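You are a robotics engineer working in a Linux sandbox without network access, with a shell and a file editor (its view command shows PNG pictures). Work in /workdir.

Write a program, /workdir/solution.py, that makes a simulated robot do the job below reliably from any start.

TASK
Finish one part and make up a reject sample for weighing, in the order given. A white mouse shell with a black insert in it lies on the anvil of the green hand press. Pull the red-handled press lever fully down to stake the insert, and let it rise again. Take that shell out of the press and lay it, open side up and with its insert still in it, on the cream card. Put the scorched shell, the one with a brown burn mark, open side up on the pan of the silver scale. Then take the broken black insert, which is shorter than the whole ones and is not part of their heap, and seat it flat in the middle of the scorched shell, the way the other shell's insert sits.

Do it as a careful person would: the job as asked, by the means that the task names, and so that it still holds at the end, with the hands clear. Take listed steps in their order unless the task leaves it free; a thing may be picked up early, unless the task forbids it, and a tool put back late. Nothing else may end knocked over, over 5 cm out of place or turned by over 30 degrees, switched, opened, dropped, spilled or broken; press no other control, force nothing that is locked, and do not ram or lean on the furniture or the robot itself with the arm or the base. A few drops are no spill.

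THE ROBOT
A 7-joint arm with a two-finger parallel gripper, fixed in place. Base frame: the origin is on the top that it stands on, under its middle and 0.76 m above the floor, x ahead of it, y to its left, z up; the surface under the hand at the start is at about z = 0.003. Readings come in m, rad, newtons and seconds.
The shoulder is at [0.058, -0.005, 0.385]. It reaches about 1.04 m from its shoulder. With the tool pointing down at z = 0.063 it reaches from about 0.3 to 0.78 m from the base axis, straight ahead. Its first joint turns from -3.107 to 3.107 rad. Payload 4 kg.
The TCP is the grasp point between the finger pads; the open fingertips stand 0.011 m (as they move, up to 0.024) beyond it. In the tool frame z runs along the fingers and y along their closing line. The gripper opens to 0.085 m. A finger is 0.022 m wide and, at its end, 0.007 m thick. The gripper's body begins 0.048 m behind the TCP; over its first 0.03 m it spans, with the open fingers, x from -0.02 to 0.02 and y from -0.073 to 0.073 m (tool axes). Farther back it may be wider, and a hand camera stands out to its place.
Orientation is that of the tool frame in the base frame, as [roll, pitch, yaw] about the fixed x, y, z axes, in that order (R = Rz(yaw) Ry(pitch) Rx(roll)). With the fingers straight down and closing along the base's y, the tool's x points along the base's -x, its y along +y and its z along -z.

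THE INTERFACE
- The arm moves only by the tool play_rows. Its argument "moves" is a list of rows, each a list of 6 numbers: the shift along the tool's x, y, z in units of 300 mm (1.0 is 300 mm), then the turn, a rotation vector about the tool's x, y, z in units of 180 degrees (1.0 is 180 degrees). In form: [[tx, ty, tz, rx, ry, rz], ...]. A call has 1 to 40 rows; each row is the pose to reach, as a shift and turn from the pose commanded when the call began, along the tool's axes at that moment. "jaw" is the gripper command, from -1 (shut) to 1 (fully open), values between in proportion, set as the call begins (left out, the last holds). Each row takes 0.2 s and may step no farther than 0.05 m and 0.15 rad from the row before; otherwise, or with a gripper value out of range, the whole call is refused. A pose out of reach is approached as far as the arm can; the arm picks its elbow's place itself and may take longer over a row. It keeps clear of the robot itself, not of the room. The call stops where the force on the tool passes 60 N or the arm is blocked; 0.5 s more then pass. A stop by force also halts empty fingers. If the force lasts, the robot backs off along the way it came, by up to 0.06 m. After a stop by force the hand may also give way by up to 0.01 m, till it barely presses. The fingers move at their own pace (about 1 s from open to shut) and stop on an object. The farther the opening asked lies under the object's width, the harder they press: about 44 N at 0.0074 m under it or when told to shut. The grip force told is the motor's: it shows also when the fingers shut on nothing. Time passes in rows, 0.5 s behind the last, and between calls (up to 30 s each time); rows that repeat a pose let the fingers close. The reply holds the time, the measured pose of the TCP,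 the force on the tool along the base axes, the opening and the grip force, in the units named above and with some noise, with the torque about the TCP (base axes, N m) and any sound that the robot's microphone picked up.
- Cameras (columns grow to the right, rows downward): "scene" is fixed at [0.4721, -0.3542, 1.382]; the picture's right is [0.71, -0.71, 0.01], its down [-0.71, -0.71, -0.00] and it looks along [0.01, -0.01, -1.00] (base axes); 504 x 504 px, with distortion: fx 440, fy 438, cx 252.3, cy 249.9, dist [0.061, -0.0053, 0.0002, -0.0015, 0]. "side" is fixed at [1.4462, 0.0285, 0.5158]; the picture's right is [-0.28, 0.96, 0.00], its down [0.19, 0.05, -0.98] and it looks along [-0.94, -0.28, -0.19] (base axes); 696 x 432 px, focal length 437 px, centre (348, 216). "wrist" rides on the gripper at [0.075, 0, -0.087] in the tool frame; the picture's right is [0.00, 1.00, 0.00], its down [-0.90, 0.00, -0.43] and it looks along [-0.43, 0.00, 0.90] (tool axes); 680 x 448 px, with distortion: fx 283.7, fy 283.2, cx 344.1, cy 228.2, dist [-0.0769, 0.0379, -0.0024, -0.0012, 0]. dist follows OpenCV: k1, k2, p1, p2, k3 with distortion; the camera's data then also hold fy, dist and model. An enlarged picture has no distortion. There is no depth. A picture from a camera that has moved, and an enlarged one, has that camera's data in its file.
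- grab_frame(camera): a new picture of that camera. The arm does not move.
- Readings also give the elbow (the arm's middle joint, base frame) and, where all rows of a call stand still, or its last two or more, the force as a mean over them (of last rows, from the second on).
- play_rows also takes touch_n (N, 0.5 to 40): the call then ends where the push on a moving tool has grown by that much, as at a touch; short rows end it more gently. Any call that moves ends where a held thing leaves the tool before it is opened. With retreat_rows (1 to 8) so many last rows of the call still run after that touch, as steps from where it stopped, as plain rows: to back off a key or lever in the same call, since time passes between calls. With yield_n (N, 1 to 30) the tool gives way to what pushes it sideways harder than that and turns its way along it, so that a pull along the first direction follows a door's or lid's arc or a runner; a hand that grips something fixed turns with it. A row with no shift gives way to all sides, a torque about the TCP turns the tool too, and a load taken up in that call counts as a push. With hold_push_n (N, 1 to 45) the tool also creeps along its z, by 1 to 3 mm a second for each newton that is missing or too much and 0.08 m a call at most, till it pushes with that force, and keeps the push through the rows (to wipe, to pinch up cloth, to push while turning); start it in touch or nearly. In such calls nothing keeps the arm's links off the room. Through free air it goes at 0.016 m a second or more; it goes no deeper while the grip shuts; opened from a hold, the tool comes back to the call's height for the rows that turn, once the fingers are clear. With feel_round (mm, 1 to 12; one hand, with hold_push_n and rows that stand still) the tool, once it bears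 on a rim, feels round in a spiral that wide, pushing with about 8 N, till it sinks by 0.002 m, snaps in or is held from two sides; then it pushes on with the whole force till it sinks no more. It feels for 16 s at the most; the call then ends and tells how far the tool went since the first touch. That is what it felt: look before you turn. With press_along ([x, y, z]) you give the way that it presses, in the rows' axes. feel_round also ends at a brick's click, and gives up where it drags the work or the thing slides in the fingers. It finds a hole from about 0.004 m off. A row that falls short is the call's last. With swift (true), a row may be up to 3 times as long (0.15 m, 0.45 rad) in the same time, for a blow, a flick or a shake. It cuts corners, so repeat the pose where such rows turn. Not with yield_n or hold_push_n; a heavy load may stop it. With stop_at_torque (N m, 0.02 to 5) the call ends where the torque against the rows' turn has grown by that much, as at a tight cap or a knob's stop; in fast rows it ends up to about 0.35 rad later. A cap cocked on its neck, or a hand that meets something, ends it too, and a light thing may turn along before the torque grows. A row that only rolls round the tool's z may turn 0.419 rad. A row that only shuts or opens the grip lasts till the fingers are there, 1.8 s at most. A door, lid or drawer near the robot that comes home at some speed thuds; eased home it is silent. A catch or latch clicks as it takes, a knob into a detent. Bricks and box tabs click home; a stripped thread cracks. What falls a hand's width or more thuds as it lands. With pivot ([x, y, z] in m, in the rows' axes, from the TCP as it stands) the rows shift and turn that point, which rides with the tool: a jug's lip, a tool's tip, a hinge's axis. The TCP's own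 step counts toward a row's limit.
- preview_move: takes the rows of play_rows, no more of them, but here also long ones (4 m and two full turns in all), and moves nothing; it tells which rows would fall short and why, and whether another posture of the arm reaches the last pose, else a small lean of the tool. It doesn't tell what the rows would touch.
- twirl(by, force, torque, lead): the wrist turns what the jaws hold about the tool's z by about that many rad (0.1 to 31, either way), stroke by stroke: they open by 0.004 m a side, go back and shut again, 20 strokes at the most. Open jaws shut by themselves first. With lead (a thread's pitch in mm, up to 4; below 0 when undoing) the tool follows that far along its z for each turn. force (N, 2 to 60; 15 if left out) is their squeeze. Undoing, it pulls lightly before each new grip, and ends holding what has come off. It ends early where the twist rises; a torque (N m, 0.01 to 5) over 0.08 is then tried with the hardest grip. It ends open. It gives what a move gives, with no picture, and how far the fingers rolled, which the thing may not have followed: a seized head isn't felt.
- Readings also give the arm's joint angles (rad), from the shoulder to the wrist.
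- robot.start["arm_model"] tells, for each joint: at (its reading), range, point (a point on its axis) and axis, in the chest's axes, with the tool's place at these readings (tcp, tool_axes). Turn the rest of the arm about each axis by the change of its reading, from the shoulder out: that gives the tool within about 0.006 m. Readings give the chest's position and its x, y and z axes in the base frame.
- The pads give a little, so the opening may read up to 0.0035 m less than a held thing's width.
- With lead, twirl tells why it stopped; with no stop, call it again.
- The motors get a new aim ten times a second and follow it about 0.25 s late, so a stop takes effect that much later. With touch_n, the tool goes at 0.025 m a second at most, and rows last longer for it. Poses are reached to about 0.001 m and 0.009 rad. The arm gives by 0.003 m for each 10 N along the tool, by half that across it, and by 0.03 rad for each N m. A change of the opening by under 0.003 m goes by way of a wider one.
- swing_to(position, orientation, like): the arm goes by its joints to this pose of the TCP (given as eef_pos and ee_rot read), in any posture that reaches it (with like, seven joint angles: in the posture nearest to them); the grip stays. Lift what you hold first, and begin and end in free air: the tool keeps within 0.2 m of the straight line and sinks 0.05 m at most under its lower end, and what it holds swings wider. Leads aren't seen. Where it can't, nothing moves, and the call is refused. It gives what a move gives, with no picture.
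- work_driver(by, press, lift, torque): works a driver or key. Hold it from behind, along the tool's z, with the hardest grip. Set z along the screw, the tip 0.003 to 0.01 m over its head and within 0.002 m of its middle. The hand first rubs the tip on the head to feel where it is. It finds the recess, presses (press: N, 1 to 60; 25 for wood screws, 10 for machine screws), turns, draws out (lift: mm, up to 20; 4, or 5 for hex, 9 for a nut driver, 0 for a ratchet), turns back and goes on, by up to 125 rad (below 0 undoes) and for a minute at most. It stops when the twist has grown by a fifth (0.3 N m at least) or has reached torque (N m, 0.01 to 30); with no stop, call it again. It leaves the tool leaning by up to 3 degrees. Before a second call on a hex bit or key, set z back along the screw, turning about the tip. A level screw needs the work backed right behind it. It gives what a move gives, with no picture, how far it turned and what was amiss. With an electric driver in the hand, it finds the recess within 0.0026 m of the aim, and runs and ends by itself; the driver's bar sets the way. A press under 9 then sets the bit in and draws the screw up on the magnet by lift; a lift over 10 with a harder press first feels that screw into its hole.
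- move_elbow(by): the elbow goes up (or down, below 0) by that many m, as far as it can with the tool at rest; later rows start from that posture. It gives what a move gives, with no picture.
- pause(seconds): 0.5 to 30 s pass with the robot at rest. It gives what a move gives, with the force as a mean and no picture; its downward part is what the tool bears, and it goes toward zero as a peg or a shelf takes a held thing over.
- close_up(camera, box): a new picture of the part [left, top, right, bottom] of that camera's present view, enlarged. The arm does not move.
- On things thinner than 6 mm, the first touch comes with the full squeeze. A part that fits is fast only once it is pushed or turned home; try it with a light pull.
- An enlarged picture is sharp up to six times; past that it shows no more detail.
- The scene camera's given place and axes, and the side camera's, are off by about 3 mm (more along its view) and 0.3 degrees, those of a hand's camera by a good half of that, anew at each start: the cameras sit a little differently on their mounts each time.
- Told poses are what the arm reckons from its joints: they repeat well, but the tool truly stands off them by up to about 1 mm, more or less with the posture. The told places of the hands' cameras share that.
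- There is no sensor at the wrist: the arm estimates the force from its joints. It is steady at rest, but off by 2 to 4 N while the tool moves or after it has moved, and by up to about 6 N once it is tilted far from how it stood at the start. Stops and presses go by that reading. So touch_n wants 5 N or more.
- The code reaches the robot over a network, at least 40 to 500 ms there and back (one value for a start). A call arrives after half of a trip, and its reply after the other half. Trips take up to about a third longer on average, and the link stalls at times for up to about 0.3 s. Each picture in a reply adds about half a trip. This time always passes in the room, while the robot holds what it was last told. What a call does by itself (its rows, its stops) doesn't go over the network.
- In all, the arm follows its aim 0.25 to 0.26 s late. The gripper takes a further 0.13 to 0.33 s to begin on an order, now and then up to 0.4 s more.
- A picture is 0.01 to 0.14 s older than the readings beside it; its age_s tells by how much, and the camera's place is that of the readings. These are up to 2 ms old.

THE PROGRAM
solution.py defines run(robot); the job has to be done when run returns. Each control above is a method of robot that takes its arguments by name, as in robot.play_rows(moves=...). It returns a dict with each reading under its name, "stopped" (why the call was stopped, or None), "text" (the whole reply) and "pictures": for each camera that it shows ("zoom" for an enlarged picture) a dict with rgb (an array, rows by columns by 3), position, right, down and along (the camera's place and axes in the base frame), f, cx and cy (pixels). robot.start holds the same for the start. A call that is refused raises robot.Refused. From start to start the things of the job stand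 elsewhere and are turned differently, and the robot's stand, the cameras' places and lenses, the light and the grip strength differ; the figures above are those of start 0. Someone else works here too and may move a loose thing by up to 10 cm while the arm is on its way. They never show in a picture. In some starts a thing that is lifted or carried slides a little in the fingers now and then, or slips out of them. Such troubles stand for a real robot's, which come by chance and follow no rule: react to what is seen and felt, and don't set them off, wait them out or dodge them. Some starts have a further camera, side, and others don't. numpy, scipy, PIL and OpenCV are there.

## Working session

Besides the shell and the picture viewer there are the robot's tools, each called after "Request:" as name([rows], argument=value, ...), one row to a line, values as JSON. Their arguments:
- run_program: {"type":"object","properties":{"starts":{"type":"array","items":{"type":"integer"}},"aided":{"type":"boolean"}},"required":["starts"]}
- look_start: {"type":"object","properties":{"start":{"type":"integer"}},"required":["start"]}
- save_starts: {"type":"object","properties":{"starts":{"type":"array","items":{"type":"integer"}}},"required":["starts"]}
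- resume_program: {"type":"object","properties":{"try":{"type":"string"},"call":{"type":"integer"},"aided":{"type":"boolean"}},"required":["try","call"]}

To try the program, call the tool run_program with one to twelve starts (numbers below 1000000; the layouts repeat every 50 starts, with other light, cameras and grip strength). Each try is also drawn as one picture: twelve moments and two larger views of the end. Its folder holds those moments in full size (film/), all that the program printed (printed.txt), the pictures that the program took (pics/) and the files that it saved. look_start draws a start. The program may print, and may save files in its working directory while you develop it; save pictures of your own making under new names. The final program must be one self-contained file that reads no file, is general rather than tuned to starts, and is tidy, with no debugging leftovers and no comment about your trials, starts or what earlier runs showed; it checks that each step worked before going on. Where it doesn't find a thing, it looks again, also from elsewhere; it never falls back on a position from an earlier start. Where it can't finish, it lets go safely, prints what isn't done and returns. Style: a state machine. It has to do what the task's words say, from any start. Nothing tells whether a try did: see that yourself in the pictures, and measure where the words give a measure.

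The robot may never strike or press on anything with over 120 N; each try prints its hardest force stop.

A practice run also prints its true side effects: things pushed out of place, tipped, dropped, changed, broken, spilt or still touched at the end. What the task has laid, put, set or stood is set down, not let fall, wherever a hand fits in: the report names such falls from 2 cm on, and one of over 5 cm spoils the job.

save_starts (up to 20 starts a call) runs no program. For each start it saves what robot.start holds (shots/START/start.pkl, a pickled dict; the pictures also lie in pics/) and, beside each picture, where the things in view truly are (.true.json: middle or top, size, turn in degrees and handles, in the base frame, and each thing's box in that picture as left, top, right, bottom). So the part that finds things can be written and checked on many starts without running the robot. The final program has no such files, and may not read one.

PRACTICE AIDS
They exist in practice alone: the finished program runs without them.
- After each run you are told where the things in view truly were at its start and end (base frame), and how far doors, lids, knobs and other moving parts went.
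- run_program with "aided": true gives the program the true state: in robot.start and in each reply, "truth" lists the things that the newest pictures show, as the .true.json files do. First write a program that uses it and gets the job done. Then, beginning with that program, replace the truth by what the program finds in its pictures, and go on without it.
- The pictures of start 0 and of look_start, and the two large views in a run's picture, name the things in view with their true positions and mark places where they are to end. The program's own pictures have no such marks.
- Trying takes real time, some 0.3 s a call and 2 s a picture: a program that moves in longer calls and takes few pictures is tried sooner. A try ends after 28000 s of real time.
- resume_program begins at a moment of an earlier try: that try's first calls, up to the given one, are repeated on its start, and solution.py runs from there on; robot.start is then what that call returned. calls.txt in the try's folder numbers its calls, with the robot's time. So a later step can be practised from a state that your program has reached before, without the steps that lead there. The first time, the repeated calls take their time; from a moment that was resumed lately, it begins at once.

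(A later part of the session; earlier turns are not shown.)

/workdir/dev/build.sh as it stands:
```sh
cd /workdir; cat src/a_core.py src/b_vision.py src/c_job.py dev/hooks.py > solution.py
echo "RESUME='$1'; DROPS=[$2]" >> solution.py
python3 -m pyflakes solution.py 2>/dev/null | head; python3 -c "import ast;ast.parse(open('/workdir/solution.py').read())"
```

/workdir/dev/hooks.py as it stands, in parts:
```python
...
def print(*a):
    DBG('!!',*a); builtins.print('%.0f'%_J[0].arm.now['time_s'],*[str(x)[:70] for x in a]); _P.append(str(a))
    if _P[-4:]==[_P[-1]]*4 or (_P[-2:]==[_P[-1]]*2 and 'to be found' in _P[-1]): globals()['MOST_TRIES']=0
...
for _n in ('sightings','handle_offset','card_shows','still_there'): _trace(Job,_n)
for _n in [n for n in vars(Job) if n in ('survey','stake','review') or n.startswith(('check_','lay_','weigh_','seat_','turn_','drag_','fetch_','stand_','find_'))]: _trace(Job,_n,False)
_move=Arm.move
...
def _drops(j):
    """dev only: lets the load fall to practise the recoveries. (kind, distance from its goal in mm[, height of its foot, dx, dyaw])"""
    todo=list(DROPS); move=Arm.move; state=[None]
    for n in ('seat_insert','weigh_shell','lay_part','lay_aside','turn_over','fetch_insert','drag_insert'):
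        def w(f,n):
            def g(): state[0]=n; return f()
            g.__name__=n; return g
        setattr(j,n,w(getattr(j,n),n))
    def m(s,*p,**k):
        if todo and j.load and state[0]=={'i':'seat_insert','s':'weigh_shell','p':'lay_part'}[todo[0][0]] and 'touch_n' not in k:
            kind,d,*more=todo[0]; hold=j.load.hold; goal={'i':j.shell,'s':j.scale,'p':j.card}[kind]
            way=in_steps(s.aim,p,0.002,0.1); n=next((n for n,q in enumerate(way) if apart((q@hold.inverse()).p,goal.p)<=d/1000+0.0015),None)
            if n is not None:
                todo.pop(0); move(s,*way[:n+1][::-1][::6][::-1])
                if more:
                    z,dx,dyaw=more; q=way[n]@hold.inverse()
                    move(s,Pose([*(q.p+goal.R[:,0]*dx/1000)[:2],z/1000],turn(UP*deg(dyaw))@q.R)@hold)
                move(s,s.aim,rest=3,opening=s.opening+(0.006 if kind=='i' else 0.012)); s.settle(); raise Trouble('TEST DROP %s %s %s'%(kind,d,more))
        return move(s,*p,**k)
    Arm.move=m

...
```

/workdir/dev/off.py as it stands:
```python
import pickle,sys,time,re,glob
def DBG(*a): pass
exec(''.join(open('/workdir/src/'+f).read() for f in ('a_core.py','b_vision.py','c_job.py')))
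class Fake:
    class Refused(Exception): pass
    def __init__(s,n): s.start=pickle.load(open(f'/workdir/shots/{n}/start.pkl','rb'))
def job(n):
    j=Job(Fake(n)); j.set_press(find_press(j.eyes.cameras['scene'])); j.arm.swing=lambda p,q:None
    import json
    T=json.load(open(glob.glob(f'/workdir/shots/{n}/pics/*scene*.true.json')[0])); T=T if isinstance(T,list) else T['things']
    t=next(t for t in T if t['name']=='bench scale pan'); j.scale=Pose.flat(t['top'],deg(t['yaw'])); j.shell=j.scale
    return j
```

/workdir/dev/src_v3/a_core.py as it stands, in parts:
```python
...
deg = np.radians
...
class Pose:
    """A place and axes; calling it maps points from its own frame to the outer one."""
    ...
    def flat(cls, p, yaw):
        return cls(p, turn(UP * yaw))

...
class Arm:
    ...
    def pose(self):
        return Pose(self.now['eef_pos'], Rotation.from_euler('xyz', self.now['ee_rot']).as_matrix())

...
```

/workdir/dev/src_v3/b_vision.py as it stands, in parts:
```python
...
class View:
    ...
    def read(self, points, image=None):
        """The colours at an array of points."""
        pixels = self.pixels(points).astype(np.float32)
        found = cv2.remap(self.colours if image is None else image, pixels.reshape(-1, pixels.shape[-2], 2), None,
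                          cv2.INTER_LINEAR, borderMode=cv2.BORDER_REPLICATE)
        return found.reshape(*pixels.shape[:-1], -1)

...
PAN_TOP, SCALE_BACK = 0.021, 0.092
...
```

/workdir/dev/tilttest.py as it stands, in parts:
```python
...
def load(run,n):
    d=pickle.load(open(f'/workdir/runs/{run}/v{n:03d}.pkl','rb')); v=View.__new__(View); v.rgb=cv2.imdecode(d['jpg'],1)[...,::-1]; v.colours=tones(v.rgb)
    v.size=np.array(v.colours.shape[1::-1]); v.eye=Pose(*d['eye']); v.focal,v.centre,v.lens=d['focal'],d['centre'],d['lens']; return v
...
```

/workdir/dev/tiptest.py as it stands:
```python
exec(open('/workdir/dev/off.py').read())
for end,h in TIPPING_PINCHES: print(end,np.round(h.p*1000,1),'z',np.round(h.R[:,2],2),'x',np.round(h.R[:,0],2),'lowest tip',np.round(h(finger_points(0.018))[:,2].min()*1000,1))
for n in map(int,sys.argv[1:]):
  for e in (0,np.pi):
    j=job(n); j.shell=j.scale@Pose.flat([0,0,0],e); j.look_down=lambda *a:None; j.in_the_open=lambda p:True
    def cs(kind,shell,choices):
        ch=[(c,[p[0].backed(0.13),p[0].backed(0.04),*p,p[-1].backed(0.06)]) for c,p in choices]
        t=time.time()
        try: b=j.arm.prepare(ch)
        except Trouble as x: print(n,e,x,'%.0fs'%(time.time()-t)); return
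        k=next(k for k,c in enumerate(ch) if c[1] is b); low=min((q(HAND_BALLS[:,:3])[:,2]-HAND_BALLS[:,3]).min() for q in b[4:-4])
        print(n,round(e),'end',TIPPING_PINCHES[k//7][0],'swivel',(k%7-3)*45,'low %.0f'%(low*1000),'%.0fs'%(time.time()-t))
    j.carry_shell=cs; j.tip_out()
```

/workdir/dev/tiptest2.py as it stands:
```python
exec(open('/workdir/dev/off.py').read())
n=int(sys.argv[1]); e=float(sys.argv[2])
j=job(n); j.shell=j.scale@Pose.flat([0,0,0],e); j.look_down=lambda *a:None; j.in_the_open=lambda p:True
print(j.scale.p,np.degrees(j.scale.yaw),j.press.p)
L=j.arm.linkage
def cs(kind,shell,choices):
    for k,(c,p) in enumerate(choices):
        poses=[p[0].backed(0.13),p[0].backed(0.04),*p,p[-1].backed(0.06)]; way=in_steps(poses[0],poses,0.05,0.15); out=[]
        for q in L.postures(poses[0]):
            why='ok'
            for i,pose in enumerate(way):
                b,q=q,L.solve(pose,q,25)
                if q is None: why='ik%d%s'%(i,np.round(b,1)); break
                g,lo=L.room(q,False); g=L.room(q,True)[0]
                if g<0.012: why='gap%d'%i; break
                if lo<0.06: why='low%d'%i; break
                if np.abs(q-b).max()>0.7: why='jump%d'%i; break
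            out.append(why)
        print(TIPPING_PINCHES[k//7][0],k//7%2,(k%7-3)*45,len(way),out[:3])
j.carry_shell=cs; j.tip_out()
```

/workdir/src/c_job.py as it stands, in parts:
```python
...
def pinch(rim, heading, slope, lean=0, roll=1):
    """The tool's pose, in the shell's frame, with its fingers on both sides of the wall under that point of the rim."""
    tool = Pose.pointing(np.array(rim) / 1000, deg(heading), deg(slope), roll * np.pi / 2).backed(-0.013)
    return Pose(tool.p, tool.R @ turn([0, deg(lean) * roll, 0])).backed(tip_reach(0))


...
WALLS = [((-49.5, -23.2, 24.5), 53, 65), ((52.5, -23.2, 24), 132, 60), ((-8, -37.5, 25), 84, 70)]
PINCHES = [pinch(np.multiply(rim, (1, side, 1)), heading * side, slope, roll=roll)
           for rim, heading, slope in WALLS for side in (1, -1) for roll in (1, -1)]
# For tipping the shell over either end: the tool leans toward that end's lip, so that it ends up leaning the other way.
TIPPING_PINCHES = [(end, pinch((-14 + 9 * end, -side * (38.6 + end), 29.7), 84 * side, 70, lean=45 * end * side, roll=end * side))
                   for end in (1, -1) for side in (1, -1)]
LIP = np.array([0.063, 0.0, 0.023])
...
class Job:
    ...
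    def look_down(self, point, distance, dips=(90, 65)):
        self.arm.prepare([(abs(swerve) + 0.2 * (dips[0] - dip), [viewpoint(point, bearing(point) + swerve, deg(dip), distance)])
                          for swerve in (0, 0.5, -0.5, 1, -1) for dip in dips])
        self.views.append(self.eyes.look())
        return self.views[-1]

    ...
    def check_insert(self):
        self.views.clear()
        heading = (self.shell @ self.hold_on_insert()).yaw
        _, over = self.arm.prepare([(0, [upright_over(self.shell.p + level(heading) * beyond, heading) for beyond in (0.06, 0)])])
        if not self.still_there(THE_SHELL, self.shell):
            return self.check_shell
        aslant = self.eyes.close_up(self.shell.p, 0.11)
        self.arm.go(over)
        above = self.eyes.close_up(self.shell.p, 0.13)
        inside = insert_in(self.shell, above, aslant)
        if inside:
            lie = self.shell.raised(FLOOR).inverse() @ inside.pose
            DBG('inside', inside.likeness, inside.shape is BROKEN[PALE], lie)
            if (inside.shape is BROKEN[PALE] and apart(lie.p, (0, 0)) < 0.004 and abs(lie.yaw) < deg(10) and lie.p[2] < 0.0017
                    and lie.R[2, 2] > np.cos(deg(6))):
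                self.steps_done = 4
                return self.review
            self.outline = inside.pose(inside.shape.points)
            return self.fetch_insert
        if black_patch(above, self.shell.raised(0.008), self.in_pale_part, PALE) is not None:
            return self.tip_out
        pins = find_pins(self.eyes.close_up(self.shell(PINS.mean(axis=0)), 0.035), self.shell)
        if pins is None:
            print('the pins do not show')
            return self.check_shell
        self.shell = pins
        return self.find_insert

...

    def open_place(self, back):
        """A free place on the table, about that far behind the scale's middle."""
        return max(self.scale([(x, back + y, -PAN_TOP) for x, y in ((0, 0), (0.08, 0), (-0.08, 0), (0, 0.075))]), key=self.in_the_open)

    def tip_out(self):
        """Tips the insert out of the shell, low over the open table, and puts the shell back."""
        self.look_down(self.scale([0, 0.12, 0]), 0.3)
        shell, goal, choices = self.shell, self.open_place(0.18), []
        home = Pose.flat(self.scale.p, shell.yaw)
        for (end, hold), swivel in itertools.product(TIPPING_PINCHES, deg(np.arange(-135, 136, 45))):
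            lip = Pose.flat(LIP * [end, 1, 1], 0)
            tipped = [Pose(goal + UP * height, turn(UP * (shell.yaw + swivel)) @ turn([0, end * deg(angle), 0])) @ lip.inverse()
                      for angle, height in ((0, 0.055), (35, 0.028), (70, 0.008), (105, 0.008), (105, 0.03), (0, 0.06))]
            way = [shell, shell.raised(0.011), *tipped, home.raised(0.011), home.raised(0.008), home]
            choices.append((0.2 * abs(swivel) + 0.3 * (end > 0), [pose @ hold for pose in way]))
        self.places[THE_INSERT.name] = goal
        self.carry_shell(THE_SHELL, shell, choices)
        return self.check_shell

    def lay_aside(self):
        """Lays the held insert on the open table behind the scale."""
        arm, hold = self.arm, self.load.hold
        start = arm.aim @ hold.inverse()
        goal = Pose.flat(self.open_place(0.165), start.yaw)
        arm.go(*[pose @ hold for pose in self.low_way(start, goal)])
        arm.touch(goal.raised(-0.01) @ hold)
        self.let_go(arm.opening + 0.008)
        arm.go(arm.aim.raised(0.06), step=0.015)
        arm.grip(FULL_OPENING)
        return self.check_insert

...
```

```bash
cd /workdir && python3 - <<'E'
p='/workdir/src/c_job.py'; s=open(p).read()
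s=s.replace("pinch((-14 + 9 * end, -side * (38.6 + end), 29.7), 84 * side, 70, lean=45 * end * side, roll=end * side))","pinch((-12 + 6 * end, -side * (38.1 + 0.6 * end), 27.8), 84 * side, 70, 30 * end * side, -end * side))")
s=s.replace("0.2 * abs(swivel) + 0.3 * (end > 0)","0.2 * abs(swivel)")
open(p,'w').write(s)
E
python3 dev/tiptest.py 0 1 2 3 4 5 6 7 8 9 10 11
```

```text
1 [-18.3 -40.2  35.3] z [ 0.53  0.24 -0.81] x [-0.84  0.26 -0.47] lowest tip 4.8
1 [-18.3  40.2  35.3] z [ 0.53 -0.24 -0.81] x [-0.84 -0.26 -0.47] lowest tip 4.8
-1 [ -6.2 -41.5  35.3] z [-0.47  0.35 -0.81] x [ 0.88  0.08 -0.47] lowest tip 4.8
-1 [-6.2 41.5 35.3] z [-0.47 -0.35 -0.81] x [ 0.88 -0.08 -0.47] lowest tip 4.8
0 0 end 1 swivel -90 low 34 4s
0 3.141592653589793 out of reach 4s
1 0 end 1 swivel -90 low 34 4s
1 3.141592653589793 out of reach 4s
2 0 end 1 swivel -90 low 34 4s
2 3.141592653589793 out of reach 4s
3 0 end 1 swivel -90 low 34 5s
3 3.141592653589793 out of reach 4s
4 0 end 1 swivel 90 low 34 4s
4 3.141592653589793 out of reach 4s
5 0 end 1 swivel 90 low 34 4s
5 3.141592653589793 out of reach 4s
6 0 end 1 swivel -90 low 34 4s
6 3.141592653589793 out of reach 4s
7 0 end 1 swivel -90 low 34 4s
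7 3.141592653589793 out of reach 4s
8 0 end 1 swivel -90 low 34 5s
8 3.141592653589793 out of reach 4s
9 0 end 1 swivel -90 low 34 5s
9 3.141592653589793 out of reach 4s
10 0 end 1 swivel -90 low 34 4s
10 3.141592653589793 out of reach 4s
11 0 end 1 swivel 135 low 34 4s
11 3.141592653589793 out of reach 4s
```

```bash
cd /workdir && python3 dev/tiptest2.py 3 3.1416 | cut -c1-150 | awk 'NR==1 || $3==0 || $3==90 || $3==-90'; python3 -c "
import pickle;s=pickle.load(open('shots/3/start.pkl','rb'));print(s['arm_model']['range'])"
```

```text
[ 0.529 -0.334  0.021] -45.0 [ 6.46249211e-01 -6.44451315e-01 -5.55111512e-17]
1 0 -90 60 []
1 0 0 46 []
1 0 90 60 []
1 1 -90 60 []
1 1 0 46 []
1 1 90 60 []
-1 0 -90 60 ['ik11[-0.2  1.5 -0.1  0.4  0.6  1.6  1.5]', 'ik11[ 0.   1.6  1.1  0.4  2.6 -1.6 -1.3]', 'ik6[ 0.4  1.8  1.6  1.6 -1.5  1.1 -3. ]']
-1 0 0 46 ['ik15[-0.2  1.6 -0.5  0.2  0.6  1.8  2.6]', 'ik15[-0.1  1.5  0.7  0.2  2.6 -1.8 -0.4]', 'ik7[ 0.6  1.6  1.5  1.6 -1.3  0.9 -3. ]']
-1 0 90 60 ['low29', 'low29', 'low29']
-1 1 -90 60 ['low29', 'low29', 'low29']
-1 1 0 46 ['ik18[-0.7  1.6 -0.8  0.3  0.4  1.8  2.7]', 'ik18[-0.7  1.6 -1.1  0.3  0.6  1.8  2.6]', 'ik18[-0.7  1.6 -1.   0.3 -2.7 -1.8 -0.5]']
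-1 1 90 60 ['gap13', 'gap13', 'gap13']
[[-3.05433, 3.05433], [-2.19911, 2.19911], [-3.05433, 3.05433], [0.03491, 2.53073], [-3.05433, 3.05433], [-2.04204, 2.04204], [-3.05433, 3.05433]]
```

```bash
cd /workdir && python3 - <<'E'
import re
p='/workdir/src/c_job.py'; s=open(p).read()
a=s.index("# For tipping the shell over either end"); b=s.index("LIP = ")
s=s[:a]+'''# For tipping the shell over an end's lip: the tool holds the other end, and leans toward that lip.
TIPPING_PINCHES = [(end, pinch(np.multiply(rim, (1, side, 1)), heading * side, slope, 20 * end * side, roll))
                   for end, (rim, heading, slope) in zip((1, -1), WALLS) for side in (1, -1) for roll in (1, -1)]
'''+s[b:]
open(p,'w').write(s)
E
python3 dev/tiptest.py 0 1 2 3 4 5 6 7 8 9 10 11
```

```text
1 [-58.6 -21.5  33.4] z [ 0.51  0.11 -0.85] x [ 0.66 -0.68  0.31] lowest tip 2.4
1 [-58.6 -21.5  33.4] z [ 0.51  0.11 -0.85] x [-0.66  0.68 -0.31] lowest tip 2.4
1 [-58.6  21.5  33.4] z [ 0.51 -0.11 -0.85] x [-0.66 -0.68 -0.31] lowest tip 2.4
1 [-58.6  21.5  33.4] z [ 0.51 -0.11 -0.85] x [0.66 0.68 0.31] lowest tip 2.4
-1 [ 61.9 -21.3  32.5] z [-0.57  0.12 -0.81] x [ 0.58  0.76 -0.3 ] lowest tip 1.4
-1 [ 61.9 -21.3  32.5] z [-0.57  0.12 -0.81] x [-0.58 -0.76  0.3 ] lowest tip 1.4
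-1 [61.9 21.3 32.5] z [-0.57 -0.12 -0.81] x [-0.58  0.76  0.3 ] lowest tip 1.4
-1 [61.9 21.3 32.5] z [-0.57 -0.12 -0.81] x [ 0.58 -0.76 -0.3 ] lowest tip 1.4
0 0 out of reach 8s
0 3.141592653589793 out of reach 7s
1 0 out of reach 8s
1 3.141592653589793 out of reach 8s
2 0 out of reach 8s
2 3.141592653589793 out of reach 8s
3 0 out of reach 8s
3 3.141592653589793 out of reach 8s
4 0 out of reach 7s
4 3.141592653589793 out of reach 7s
5 0 out of reach 7s
5 3.141592653589793 out of reach 7s
6 0 out of reach 8s
6 3.141592653589793 out of reach 8s
7 0 out of reach 8s
7 3.141592653589793 out of reach 8s
8 0 out of reach 8s
8 3.141592653589793 out of reach 8s
9 0 out of reach 8s
9 3.141592653589793 out of reach 8s
10 0 out of reach 8s
10 3.141592653589793 out of reach 8s
11 0 out of reach 8s
11 3.141592653589793 out of reach 8s
```

```bash
cd /workdir; grep -n "TIPPING_PINCHES" -A2 src/c_job.py | head -12; sed -i 's|print(TIPPING_PINCHES\[k//7\]\[0\],k//7%2,|print(TIPPING_PINCHES[k//7][0],k//7%4,|' dev/tiptest2.py; python3 dev/tiptest2.py 3 0 | cut -c1-130 | awk 'NR==1 || (($3==0 || $3==90 || $3==-90) && $5!="[]")'
```

```text
103:TIPPING_PINCHES = [(end, pinch(np.multiply(rim, (1, side, 1)), heading * side, slope, 20 * end * side, roll))
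104-                   for end, (rim, heading, slope) in zip((1, -1), WALLS) for side in (1, -1) for roll in (1, -1)]
105-LIP = np.array([0.063, 0.0, 0.023])
--
724:        for (end, hold), swivel in itertools.product(TIPPING_PINCHES, deg(np.arange(-135, 136, 45))):
725-            lip = Pose.flat(LIP * [end, 1, 1], 0)
726-            tipped = [Pose(goal + UP * height, turn(UP * (shell.yaw + swivel)) @ turn([0, end * deg(angle), 0])) @ lip.inverse()
[ 0.529 -0.334  0.021] -45.0 [ 6.46249211e-01 -6.44451315e-01 -5.55111512e-17]
1 0 -90 60 ['ik10[-0.8  1.8 -1.6  1.7  2.2  1.9 -3. ]', 'ik15[ 0.2  1.5  1.   0.5 -0.5  1.5 -2.8]', 'ik15[ 0.1  1.4  0.4  0.5 -3. 
1 0 0 46 ['ik18[-0.6  1.5 -1.2  0.4  0.9  1.9 -1.4]', 'ik18[-0.5  1.4 -0.4  0.4  0.1  1.8 -1.2]', 'ik18[-0.6  1.4 -0.5  0.4 -3.  -
1 0 90 60 ['ik24[-0.2  1.4  0.5  0.5  3.  -1.6 -2.8]', 'ik24[-0.1  1.4  0.7  0.5  2.8 -1.6 -2.7]', 'ik24[-0.1  1.4  0.8  0.5 -0.4 
1 1 -90 60 ['ik15[-0.1  1.5 -0.6  0.5  1.1  1.6 -0.1]', 'ik15[ 0.2  1.5  0.9  0.5 -0.4  1.5  0.3]', 'ik15[ 0.1  1.4  0.4  0.5 -3. 
1 1 0 46 ['ik18[-0.6  1.5 -0.9  0.4  0.6  1.9  1.8]', 'ik18[-0.6  1.4 -0.5  0.4  0.2  1.8  1.9]', 'ik18[-0.6  1.4 -0.5  0.4 -3.  -
1 1 90 60 ['ik24[-0.2  1.4  0.5  0.5  3.  -1.6  0.4]', 'ik24[-0.1  1.4  0.8  0.5  2.7 -1.6  0.5]', 'ik24[-0.1  1.4  0.8  0.5 -0.4 
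1 2 -90 60 ['ik13[-0.1  1.5 -0.1  0.4  0.5  1.6  1.9]', 'jump6', 'ik13[-0.1  1.5 -0.2  0.4 -2.5 -1.6 -1.3]']
1 2 0 46 ['ik16[-0.6  1.4 -1.1  0.8  0.9  1.7  3. ]', 'ik17[-0.4  1.4 -0.6  0.4 -2.7 -1.8  0.2]', 'ik17[-0.4  1.4 -0.7  0.4 -2.6 -
1 2 90 60 ['ik28[ 0.1  1.6  0.9  0.2  3.  -1.9  1.8]', 'ik28[-0.   1.6 -0.1  0.2  0.9  1.9 -1.5]', 'ik28[ 0.   1.6  0.1  0.2  0.7 
1 3 -90 60 ['ik13[-0.1  1.5 -0.1  0.4  0.5  1.6 -1.2]', 'ik13[ 0.   1.5  0.4  0.4  0.1  1.5 -1.1]', 'ik13[ 0.1  1.6  1.3  0.5 -0.8
1 3 0 46 ['ik17[-0.4  1.4 -0.6  0.4  0.5  1.8  0.2]', 'ik17[-0.4  1.4 -0.3  0.4  0.2  1.8  0.2]', 'ik17[-0.2  1.4  0.7  0.4 -0.7  
1 3 90 60 ['ik28[ 0.1  1.6  0.9  0.2  3.  -1.9 -1.4]', 'ik28[ 0.1  1.6  1.5  0.2  2.5 -1.9 -1.3]', 'ik28[-0.   1.6 -0.4  0.2  1.1 
```

```bash
cd /workdir && python3 - <<'E'
import cv2,glob,numpy as np,json
ims=[cv2.imread(glob.glob(f'shots/{n}/pics/*scene.png')[0]) for n in (3,8,11,0,5,20)]
cv2.imwrite('/tmp/a.png',np.vstack([np.hstack(ims[:3]),np.hstack(ims[3:])]))
for n in range(0,40,3):
    T=json.load(open(glob.glob(f'shots/{n}/pics/*scene*.true.json')[0])); T=T if isinstance(T,list) else T['things']
    t=next((t for t in T if t['name']=='bench scale pan'),None)
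    if t: print(n,np.round(t['top'],2),t['yaw'],'r %.2f'%np.hypot(*t['top'][:2]),end=' | ')
E
```

```text
0 [ 0.49 -0.3   0.02] -45.0 r 0.58 | 3 [ 0.53 -0.33  0.02] -45.0 r 0.63 | 6 [ 0.49 -0.3   0.02] -45.0 r 0.58 | 9 [ 0.53 -0.33  0.02] -45.0 r 0.63 | 12 [ 0.53 -0.33  0.02] -45.0 r 0.63 | 15 [ 0.53 -0.33  0.02] -45.0 r 0.63 | 18 [ 0.49 -0.3   0.02] -45.0 r 0.58 | 21 [ 0.46 -0.26  0.02] -45.0 r 0.53 | 24 [ 0.46 -0.26  0.02] -45.0 r 0.53 | 27 [ 0.46 -0.26  0.02] -45.0 r 0.53 | 30 [ 0.46 -0.26  0.02] -45.0 r 0.53 | 33 [ 0.49 -0.3   0.02] -45.0 r 0.58 | 36 [ 0.53 -0.33  0.02] -45.0 r 0.63 | 39 [ 0.49 -0.3   0.02] -45.0 r 0.58 | 
```

View /tmp/a.png

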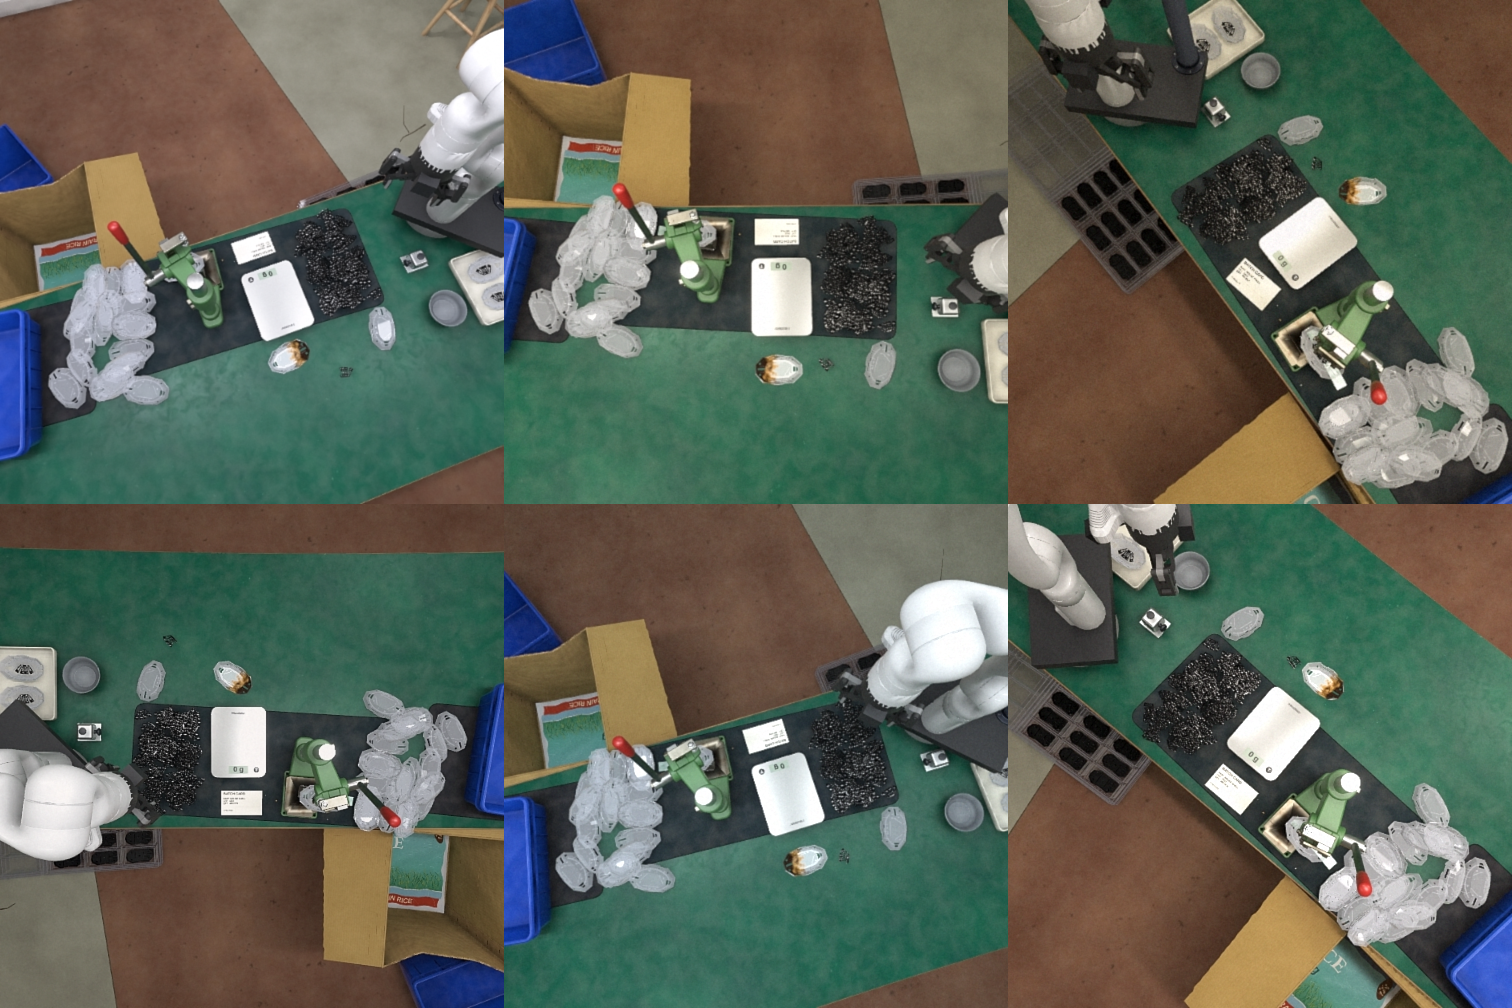

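```bash
cd /workdir && python3 - <<'E'
p='/workdir/src/c_job.py'; s=open(p).read()
a=s.index("    def open_place(self, back):"); b=s.index("    def tip_out(self):")
s=s[:a]+'''    def open_place(self, along, back):
        """A free place on the table, near that point of the scale's frame."""
        steps = (0, 0), (0.08, 0), (-0.08, 0), (0, 0.075)
        return max(self.scale([(along + x, back + y, -PAN_TOP) for x, y in steps]), key=self.in_the_open)

'''+s[b:]
s=s.replace("self.open_place(0.18), []","self.open_place(-0.09, 0.19), []").replace("self.open_place(0.165)","self.open_place(0, 0.165)")
s=s.replace("self.look_down(self.scale([0, 0.12, 0]), 0.3)","self.look_down(self.scale([-0.06, 0.18, 0]), 0.3)")
s=s.replace("deg(np.arange(-135, 136, 45))","deg([-150, -120, -90, -60, 60, 90, 120, 150])")
open(p,'w').write(s)
E
sed -i 's|TIPPING_PINCHES\[k//7\]\[0\],.swivel.,(k%7-3)\*45|k//8,"swivel",[-150,-120,-90,-60,60,90,120,150][k%8]|' dev/tiptest.py; python3 dev/tiptest.py 0 3 8 11 21 24 | tail -12
```

```text
0 0 end 2 swivel 120 low 28 11s
0 3 end 4 swivel 120 low 24 10s
3 0 end 0 swivel -60 low 28 12s
3 3 end 4 swivel 120 low 24 11s
8 0 end 0 swivel -60 low 28 12s
8 3 end 4 swivel 120 low 24 12s
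11 0 end 1 swivel -60 low 28 12s
11 3 end 7 swivel -60 low 24 12s
21 0 end 3 swivel -90 low 28 10s
21 3.141592653589793 out of reach 9s
24 0 end 3 swivel -90 low 28 10s
24 3.141592653589793 out of reach 9s
```

```bash
cd /workdir && sed -i 's/deg(\[-150, -120, -90, -60, 60, 90, 120, 150\])/deg(np.arange(-120, 121, 60))/' src/c_job.py && sed -i 's|k//8,"swivel",\[-150,-120,-90,-60,60,90,120,150\]\[k%8\]|k//5,"swivel",(k%5-2)*60|' dev/tiptest.py && sed -i 's|TIPPING_PINCHES\[k//7\]\[0\],k//7%4,(k%7-3)\*45|k//5,(k%5-2)*60|' dev/tiptest2.py && (python3 dev/tiptest.py 0 3 8 11 21 24 | tail -12 & python3 dev/tiptest2.py 21 3.1416 | cut -c1-120 | grep -v '\[\]$' > /tmp/t2.txt; wait; cat /tmp/t2.txt)
```

```text
0 0 end 2 swivel 120 low 28 7s
0 3 end 4 swivel 120 low 24 7s
3 0 end 0 swivel -60 low 28 9s
3 3 end 4 swivel 120 low 24 8s
8 0 end 0 swivel -60 low 28 8s
8 3 end 4 swivel 120 low 24 8s
11 0 end 1 swivel -60 low 28 8s
11 3 end 7 swivel -60 low 24 8s
21 0 end 2 swivel 120 low 28 6s
21 3.141592653589793 out of reach 6s
24 0 end 2 swivel 120 low 28 6s
24 3.141592653589793 out of reach 6s
[ 0.458 -0.263  0.021] -45.0 [ 5.85559524e-01 -5.74710912e-01 -5.55111512e-17]
```

```bash
cd /workdir && python3 - <<'E'
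p='/workdir/src/c_job.py'; s=open(p).read()
a=s.index("# For tipping the shell over an end's lip"); b=s.index("LIP = ")
s=s[:a]+"END_PINCHES = [hold for hold in PINCHES if abs(hold.p[0]) > 0.04]\n"+s[b:]
s=s.replace('''        for (end, hold), swivel in itertools.product(TIPPING_PINCHES, deg(np.arange(-120, 121, 60))):
            lip = Pose.flat(LIP * [end, 1, 1], 0)
''','''        for hold, swivel in itertools.product(END_PINCHES, deg(np.arange(-120, 121, 60))):
            end = -np.sign(hold.p[0])
            lip = Pose.flat(LIP * [end, 1, 1], 0)
''')
open(p,'w').write(s)
E
sed -i '/^for end,h in TIPPING/d' dev/tiptest.py; (python3 dev/tiptest.py 0 3 8 > /tmp/t1.txt & python3 dev/tiptest.py 11 21 24 > /tmp/t2.txt; wait; cat /tmp/t1.txt /tmp/t2.txt)
```

```text
0 0 end 0 swivel -60 low 29 8s
0 3 end 6 swivel -60 low 25 8s
3 0 end 0 swivel -60 low 29 9s
3 3 end 6 swivel -60 low 25 10s
8 0 end 0 swivel -60 low 29 11s
8 3 end 6 swivel -60 low 25 11s
11 0 end 1 swivel -60 low 30 7s
11 3 end 7 swivel -60 low 25 8s
21 0 end 3 swivel -120 low 29 10s
21 3 end 0 swivel 0 low 29 4s
24 0 end 3 swivel -120 low 29 15s
24 3 end 0 swivel 0 low 29 5s
```

```bash
cd /workdir && python3 - <<'E'
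p='/workdir/src/c_job.py'; s=open(p).read()
s=s.replace('''            self.outline = inside.pose(inside.shape.points)
            return self.fetch_insert
        if black_patch''','''            self.outline = inside.pose(inside.shape.points)
            return self.tip_out
        if black_patch''')
open(p,'w').write(s)
p='/workdir/dev/hooks.py'; s=open(p).read()
s=s.replace("'fetch_','stand_'","'fetch_','tip_','stand_'").replace("'fetch_insert','drag_insert'):","'fetch_insert','drag_insert','tip_out'):")
open(p,'w').write(s)
E
ls shots | tr '\n' ' '; sh dev/build.sh "" "{11:[('i',30)],13:[('i',22)],14:[('i',12)],15:[('i',0,50,6,20)],16:[('i',35)],17:[('i',0,50,-14,70)],18:[('i',5,50,16,-40)],19:[('i',26)]}"
```

```text
0 1 10 11 12 13 14 15 16 17 18 19 2 20 21 22 23 24 25 26 27 28 29 3 30 31 32 33 34 35 36 37 38 39 4 5 6 7 8 9 
```

Request:
run_program(starts=[11,13,14,15,16,17,18,19], aided=true)

```text
start 11: the program ran to its end; ended at 661 s after 362 calls; force stops 0; side effects: none; picture: runs/037_start11/film.png
truly, at the start (base frame, m): press lever middle [0.697, 0.677, 0.364], turned to -0.0 degrees (shut 0.0, open 110.0); mouse shell middle [0.666, 0.607, 0.129], turned 41.0 degrees; batch card middle [0.511, 0.423, 0.003], turned 56.0 degrees; scorched mouse shell middle [0.222, 0.682, 0.014], turned -81.0 degrees; bench scale pan top [0.369, 0.564, 0.021], turned 45.0 degrees; broken button insert middle [0.148, 0.552, 0.002], turned 6.0 degrees; mouse shell seat top [0.222, 0.682, 0.002], turned -81.0 degrees
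truly, at the end (base frame, m): press lever middle [0.697, 0.677, 0.364], turned to -0.0 degrees (shut 0.0, open 110.0); mouse shell middle [0.511, 0.424, 0.018], turned 57.0 degrees; batch card middle [0.511, 0.423, 0.003], turned 56.0 degrees; scorched mouse shell middle [0.371, 0.563, 0.035], turned -135.0 degrees; bench scale pan top [0.369, 0.564, 0.021], turned 45.0 degrees; broken button insert middle [0.148, 0.552, 0.002], turned 6.0 degrees; mouse shell seat top [0.371, 0.563, 0.023], turned -135.0 degrees
truly, parts that move: press lever turns from 0 (shut) to 110 (open) degrees: -0 at the start, -0 to 105.1 on the way, -0 at the end; press ram slides from 0 (shut) to 31 (open) mm: 0 at the start, 0 to 29.2 on the way, 0 at the end; bench scale tare button slides from 0 (shut) to 2 (open) mm: -0 at the start, -0 to -0 on the way, -0 at the end
145 weigh_shell: the scorched shell has moved
312 find_insert: the swing was refused: it found no way there; nothing mov
425 find_insert: the swing was refused: it found no way there; nothing mov
538 find_insert: the swing was refused: it found no way there; nothing mov
652 find_insert: the swing was refused: it found no way there; nothing mov
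661 Not done: seating the broken insert, the last check

start 13: the program ran to its end; ended at 563 s after 324 calls; force stops 0; side effects: none; picture: runs/037_start13/film.png
truly, at the start (base frame, m): press lever middle [0.606, -0.625, 0.364], turned to -0.0 degrees (shut 0.0, open 110.0); mouse shell middle [0.537, -0.595, 0.129], turned -49.0 degrees; batch card middle [0.354, -0.452, 0.003], turned -45.0 degrees; scorched mouse shell middle [0.598, -0.043, 0.014], turned -69.0 degrees; bench scale pan top [0.494, -0.298, 0.021], turned -45.0 degrees; broken button insert middle [0.538, 0.063, 0.002], turned -97.0 degrees; mouse shell seat top [0.598, -0.043, 0.002], turned -69.0 degrees
truly, at the end (base frame, m): press lever middle [0.607, -0.625, 0.364], turned to -0.0 degrees (shut 0.0, open 110.0); mouse shell middle [0.355, -0.451, 0.018], turned -45.0 degrees; batch card middle [0.354, -0.452, 0.003], turned -45.0 degrees; scorched mouse shell middle [0.493, -0.296, 0.035], turned -43.0 degrees; bench scale pan top [0.494, -0.298, 0.021], turned -45.0 degrees; broken button insert middle [0.488, -0.292, 0.025], turned -44.0 degrees; mouse shell seat top [0.493, -0.296, 0.023], turned -43.0 degrees; button insert middle [0.345, -0.236, 0.03], turned -126.0 degrees; button insert middle [0.34, -0.224, 0.034], turned -145.0 degrees; button insert middle [0.329, -0.243, 0.024], turned 72.0 degrees; button insert middle [0.263, -0.299, 0.026], turned -131.0 degrees; button insert middle [0.349, -0.224, 0.023], turned -120.0 degrees; button insert middle [0.269, -0.299, 0.022], turned 105.0 degrees; button insert middle [0.32, -0.255, 0.014], turned -127.0 degrees; press ram middle [0.544, -0.59, 0.274], slid to 0.0 (shut 0.0, open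 0.031); button insert middle [0.357, -0.234, 0.015], turned -115.0 degrees
truly, parts that move: press lever turns from 0 (shut) to 110 (open) degrees: -0 at the start, -0 to 105.4 on the way, -0 at the end; press ram slides from 0 (shut) to 31 (open) mm: 0 at the start, 0 to 29.3 on the way, 0 at the end; bench scale tare button slides from 0 (shut) to 2 (open) mm: -0 at the start, -0 to -0 on the way, -0 at the end
140 weigh_shell: the scorched shell has moved
273 seat_insert: it slipped out of the fingers
338 seat_insert: TEST DROP i 22 []
458 seat_insert: it slipped out of the fingers
562 Done.

start 14: the program ran to its end; ended at 477 s after 285 calls; force stops 0; side effects: none; picture: runs/037_start14/film.png
truly, at the start (base frame, m): press lever middle [0.571, -0.59, 0.364], turned to -0.0 degrees (shut 0.0, open 110.0); mouse shell middle [0.501, -0.56, 0.129], turned -49.0 degrees; batch card middle [0.324, -0.4, 0.003], turned -52.0 degrees; scorched mouse shell middle [0.567, -0.059, 0.014], turned 96.0 degrees; bench scale pan top [0.458, -0.263, 0.021], turned -45.0 degrees; broken button insert middle [0.439, 0.167, 0.002], turned -44.0 degrees; mouse shell seat top [0.567, -0.059, 0.002], turned 96.0 degrees
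truly, at the end (base frame, m): press lever middle [0.571, -0.59, 0.364], turned to -0.0 degrees (shut 0.0, open 110.0); mouse shell middle [0.325, -0.401, 0.018], turned -52.0 degrees; batch card middle [0.324, -0.4, 0.003], turned -52.0 degrees; scorched mouse shell middle [0.459, -0.264, 0.035], turned 135.0 degrees; bench scale pan top [0.458, -0.263, 0.021], turned -45.0 degrees; broken button insert middle [0.464, -0.269, 0.025], turned 136.0 degrees; mouse shell seat top [0.459, -0.264, 0.023], turned 135.0 degrees; button insert middle [0.309, -0.201, 0.03], turned -126.0 degrees; button insert middle [0.304, -0.189, 0.034], turned -145.0 degrees; button insert middle [0.293, -0.208, 0.024], turned 72.0 degrees; button insert middle [0.313, -0.189, 0.023], turned -121.0 degrees; button insert middle [0.228, -0.264, 0.026], turned -131.0 degrees; button insert middle [0.233, -0.264, 0.022], turned 105.0 degrees; button insert middle [0.284, -0.22, 0.014], turned -127.0 degrees; button insert middle [0.321, -0.199, 0.015], turned -115.0 degrees; button insert middle [0.318, -0.182, 0.02], turned -11.0 degrees
truly, parts that move: press lever turns from 0 (shut) to 110 (open) degrees: -0 at the start, -0 to 105.2 on the way, -0 at the end; press ram slides from 0 (shut) to 31 (open) mm: 0 at the start, 0 to 29.3 on the way, 0 at the end; bench scale tare button slides from 0 (shut) to 2 (open) mm: -0 at the start, -0 to -0 on the way, -0 at the end
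257 seat_insert: TEST DROP i 12 []
477 Done.

start 15: the program ran to its end; ended at 327 s after 174 calls; force stops 0; side effects: none; picture: runs/037_start15/film.png
truly, at the start (base frame, m): press lever middle [0.642, -0.661, 0.364], turned to -0.0 degrees (shut 0.0, open 110.0); mouse shell middle [0.572, -0.63, 0.129], turned -49.0 degrees; batch card middle [0.389, -0.488, 0.003], turned -45.0 degrees; scorched mouse shell middle [0.625, -0.188, 0.014], turned -139.0 degrees; bench scale pan top [0.529, -0.334, 0.021], turned -45.0 degrees; broken button insert middle [0.586, -0.07, 0.002], turned -73.0 degrees; mouse shell seat top [0.625, -0.188, 0.002], turned -139.0 degrees
truly, at the end (base frame, m): press lever middle [0.642, -0.661, 0.364], turned to -0.0 degrees (shut 0.0, open 110.0); mouse shell middle [0.39, -0.487, 0.018], turned -45.0 degrees; batch card middle [0.389, -0.488, 0.003], turned -45.0 degrees; scorched mouse shell middle [0.678, -0.144, 0.014], turned -141.0 degrees; bench scale pan top [0.529, -0.334, 0.021], turned -45.0 degrees; broken button insert middle [0.586, -0.07, 0.002], turned -73.0 degrees; mouse shell seat top [0.678, -0.144, 0.002], turned -141.0 degrees; button insert middle [0.425, -0.136, 0.037], turned 37.0 degrees; button insert middle [0.419, -0.133, 0.032], turned 26.0 degrees; button insert middle [0.453, -0.177, 0.02], turned -2.0 degrees; button insert middle [0.405, -0.159, 0.033], turned -33.0 degrees; button insert middle [0.447, -0.177, 0.015], turned -79.0 degrees; button insert middle [0.434, -0.148, 0.013], turned 119.0 degrees; button insert middle [0.476, -0.194, 0.008], turned -137.0 degrees; button insert middle [0.402, -0.13, 0.027], turned -159.0 degrees; button insert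 middle [0.422, -0.185, 0.02], turned -128.0 degrees
truly, parts that move: press lever turns from 0 (shut) to 110 (open) degrees: -0 at the start, -0 to 105.1 on the way, -0 at the end; press ram slides from 0 (shut) to 31 (open) mm: 0 at the start, 0 to 29.2 on the way, 0 at the end; bench scale tare button slides from 0 (shut) to 2 (open) mm: -0 at the start, -0 to -0 on the way, -0 at the end
150 weigh_shell: the scorched shell has moved
189 weigh_shell: the fingers met something
220 weigh_shell: the scorched shell has moved
252 weigh_shell: the scorched shell has moved
284 weigh_shell: the scorched shell has moved
316 weigh_shell: the scorched shell has moved
327 Not done: putting the scorched shell on the scale, seating the broken

start 16: the program ran to its end; ended at 811 s after 421 calls; force stops 0; side effects: none; picture: runs/037_start16/film.png
truly, at the start (base frame, m): press lever middle [0.606, -0.626, 0.364], turned to -0.0 degrees (shut 0.0, open 110.0); mouse shell middle [0.536, -0.595, 0.129], turned -49.0 degrees; batch card middle [0.33, -0.426, 0.003], turned -32.0 degrees; scorched mouse shell middle [0.612, -0.163, 0.014], turned 96.0 degrees; bench scale pan top [0.494, -0.298, 0.021], turned -45.0 degrees; broken button insert middle [0.508, -0.086, 0.002], turned 20.0 degrees; mouse shell seat top [0.612, -0.163, 0.002], turned 96.0 degrees
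truly, at the end (base frame, m): press lever middle [0.606, -0.625, 0.364], turned to -0.0 degrees (shut 0.0, open 110.0); mouse shell middle [0.332, -0.426, 0.018], turned -32.0 degrees; batch card middle [0.33, -0.426, 0.003], turned -32.0 degrees; scorched mouse shell middle [0.494, -0.3, 0.035], turned -45.0 degrees; bench scale pan top [0.494, -0.298, 0.021], turned -45.0 degrees; broken button insert middle [0.49, -0.296, 0.025], turned -43.0 degrees; mouse shell seat top [0.494, -0.3, 0.023], turned -45.0 degrees; button insert middle [0.34, -0.224, 0.034], turned -145.0 degrees; button insert middle [0.345, -0.236, 0.03], turned -126.0 degrees; button insert middle [0.329, -0.243, 0.024], turned 72.0 degrees; button insert middle [0.263, -0.3, 0.026], turned -131.0 degrees; button insert middle [0.349, -0.224, 0.023], turned -121.0 degrees; button insert middle [0.269, -0.299, 0.022], turned 105.0 degrees; button insert middle [0.32, -0.256, 0.014], turned -127.0 degrees; button insert middle [0.354, -0.217, 0.02], turned -11.0 degrees; button insert middle [0.357, -0.235, 0.015], turned -115.0 degrees
truly, parts that move: press lever turns from 0 (shut) to 110 (open) degrees: -0 at the start, -0 to 105.2 on the way, -0 at the end; press ram slides from 0 (shut) to 31 (open) mm: 0 at the start, 0 to 29.3 on the way, 0 at the end; bench scale tare button slides from 0 (shut) to 2 (open) mm: -0 at the start, -0 to -0 on the way, -0 at the end
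248 seat_insert: TEST DROP i 35 []
380 seat_insert: it slipped out of the fingers
500 tip_out: it slipped out of the fingers
640 tip_out: it slipped out of the fingers
811 Done.

start 17: the program ran to its end; ended at 466 s after 270 calls; force stops 0; side effects: none; picture: runs/037_start17/film.png
truly, at the start (base frame, m): press lever middle [0.606, -0.625, 0.364], turned to -0.0 degrees (shut 0.0, open 110.0); mouse shell middle [0.537, -0.595, 0.129], turned -49.0 degrees; batch card middle [0.354, -0.452, 0.003], turned -45.0 degrees; scorched mouse shell middle [0.622, -0.137, 0.014], turned -142.0 degrees; bench scale pan top [0.494, -0.298, 0.021], turned -45.0 degrees; broken button insert middle [0.528, -0.07, 0.002], turned 164.0 degrees; mouse shell seat top [0.622, -0.137, 0.002], turned -142.0 degrees
truly, at the end (base frame, m): press lever middle [0.606, -0.625, 0.364], turned to -0.0 degrees (shut 0.0, open 110.0); mouse shell middle [0.355, -0.452, 0.018], turned -45.0 degrees; batch card middle [0.354, -0.452, 0.003], turned -45.0 degrees; scorched mouse shell middle [0.495, -0.298, 0.035], turned 134.0 degrees; bench scale pan top [0.494, -0.298, 0.021], turned -45.0 degrees; broken button insert middle [0.5, -0.303, 0.025], turned 135.0 degrees; mouse shell seat top [0.495, -0.298, 0.023], turned 134.0 degrees; button insert middle [0.345, -0.236, 0.03], turned -126.0 degrees; button insert middle [0.34, -0.224, 0.034], turned -145.0 degrees; button insert middle [0.329, -0.243, 0.024], turned 72.0 degrees; button insert middle [0.263, -0.299, 0.026], turned -131.0 degrees; button insert middle [0.349, -0.224, 0.023], turned -120.0 degrees; button insert middle [0.269, -0.299, 0.022], turned 105.0 degrees; button insert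 middle [0.32, -0.255, 0.014], turned -127.0 degrees; button insert middle [0.357, -0.234, 0.015], turned -115.0 degrees; button insert middle [0.354, -0.217, 0.02], turned -11.0 degrees
truly, parts that move: press lever turns from 0 (shut) to 110 (open) degrees: -0 at the start, -0 to 105.2 on the way, -0 at the end; press ram slides from 0 (shut) to 31 (open) mm: 0 at the start, 0 to 29.3 on the way, 0 at the end; bench scale tare button slides from 0 (shut) to 2 (open) mm: -0 at the start, -0 to -0 on the way, -0 at the end
234 seat_insert: TEST DROP i 0 [50, -14, 70]
466 Done.

start 18: the program ran to its end; ended at 531 s after 322 calls; force stops 0; side effects: none; picture: runs/037_start18/film.png
truly, at the start (base frame, m): press lever middle [0.606, -0.625, 0.364], turned to -0.0 degrees (shut 0.0, open 110.0); mouse shell middle [0.537, -0.595, 0.129], turned -49.0 degrees; batch card middle [0.354, -0.452, 0.003], turned -45.0 degrees; scorched mouse shell middle [0.578, -0.075, 0.014], turned -105.0 degrees; bench scale pan top [0.494, -0.298, 0.021], turned -45.0 degrees; broken button insert middle [0.545, 0.073, 0.002], turned 115.0 degrees; mouse shell seat top [0.578, -0.075, 0.002], turned -105.0 degrees
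truly, at the end (base frame, m): press lever middle [0.606, -0.625, 0.364], turned to -0.0 degrees (shut 0.0, open 110.0); mouse shell middle [0.356, -0.453, 0.018], turned -44.0 degrees; batch card middle [0.355, -0.453, 0.003], turned -45.0 degrees; scorched mouse shell middle [0.495, -0.299, 0.035], turned -46.0 degrees; bench scale pan top [0.494, -0.298, 0.021], turned -45.0 degrees; broken button insert middle [0.49, -0.294, 0.025], turned -46.0 degrees; mouse shell seat top [0.495, -0.299, 0.023], turned -46.0 degrees; button insert middle [0.345, -0.236, 0.03], turned -126.0 degrees; button insert middle [0.34, -0.224, 0.034], turned -145.0 degrees; button insert middle [0.329, -0.243, 0.024], turned 72.0 degrees; button insert middle [0.263, -0.299, 0.026], turned -131.0 degrees; button insert middle [0.269, -0.299, 0.022], turned 105.0 degrees; button insert middle [0.349, -0.224, 0.023], turned -120.0 degrees; button insert middle [0.32, -0.255, 0.014], turned -127.0 degrees; press ram middle [0.544, -0.59, 0.274], slid to 0.0 (shut 0.0, open 0.031); button insert middle [0.357, -0.234, 0.015], turned -115.0 degrees
truly, parts that move: press lever turns from 0 (shut) to 110 (open) degrees: -0 at the start, -0 to 105.4 on the way, -0 at the end; press ram slides from 0 (shut) to 31 (open) mm: 0 at the start, 0 to 29.3 on the way, 0 at the end; bench scale tare button slides from 0 (shut) to 2 (open) mm: -0 at the start, -0 to -0 on the way, -0 at the end
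230 seat_insert: it slipped out of the fingers
286 seat_insert: it slipped out of the fingers
405 seat_insert: it slipped out of the fingers
531 Done.

start 19: the program ran to its end; ended at 520 s after 279 calls; force stops 0; side effects: none; picture: runs/037_start19/film.png
truly, at the start (base frame, m): press lever middle [0.606, -0.626, 0.364], turned to -0.0 degrees (shut 0.0, open 110.0); mouse shell middle [0.536, -0.595, 0.129], turned -49.0 degrees; batch card middle [0.315, -0.428, 0.003], turned -46.0 degrees; scorched mouse shell middle [0.623, -0.203, 0.014], turned -43.0 degrees; bench scale pan top [0.494, -0.298, 0.021], turned -45.0 degrees; broken button insert middle [0.584, -0.046, 0.002], turned -170.0 degrees; mouse shell seat top [0.623, -0.203, 0.002], turned -43.0 degrees
truly, at the end (base frame, m): press lever middle [0.606, -0.626, 0.364], turned to -0.0 degrees (shut 0.0, open 110.0); mouse shell middle [0.315, -0.429, 0.018], turned -48.0 degrees; batch card middle [0.315, -0.428, 0.003], turned -46.0 degrees; scorched mouse shell middle [0.518, -0.26, 0.035], turned -70.0 degrees; bench scale pan top [0.494, -0.298, 0.021], turned -45.0 degrees; broken button insert middle [0.525, -0.259, 0.029], turned -94.0 degrees; mouse shell seat top [0.518, -0.26, 0.023], turned -70.0 degrees; button insert middle [0.34, -0.224, 0.034], turned -145.0 degrees; button insert middle [0.345, -0.236, 0.03], turned -126.0 degrees; button insert middle [0.369, -0.124, 0.033], turned -34.0 degrees; button insert middle [0.368, -0.15, 0.026], turned 64.0 degrees; button insert middle [0.39, -0.1, 0.037], turned 37.0 degrees; button insert middle [0.412, -0.181, 0.016], turned -156.0 degrees; button insert middle [0.349, -0.224, 0.023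], turned -121.0 degrees; button insert middle [0.387, -0.15, 0.02], turned -128.0 degrees; button insert middle [0.354, -0.217, 0.02], turned -11.0 degrees
truly, parts that move: press lever turns from 0 (shut) to 110 (open) degrees: -0 at the start, -0 to 105.2 on the way, -0 at the end; press ram slides from 0 (shut) to 31 (open) mm: 0 at the start, 0 to 29.3 on the way, 0 at the end; bench scale tare button slides from 0 (shut) to 2 (open) mm: -0 at the start, -0 to -0 on the way, -0 at the end
219 seat_insert: TEST DROP i 26 []
254 tip_out: it slipped out of the fingers
386 check_shell: the scorched shell is not to be found
509 check_shell: the scorched shell is not to be found
520 Not done: seating the broken insert, the last check
```

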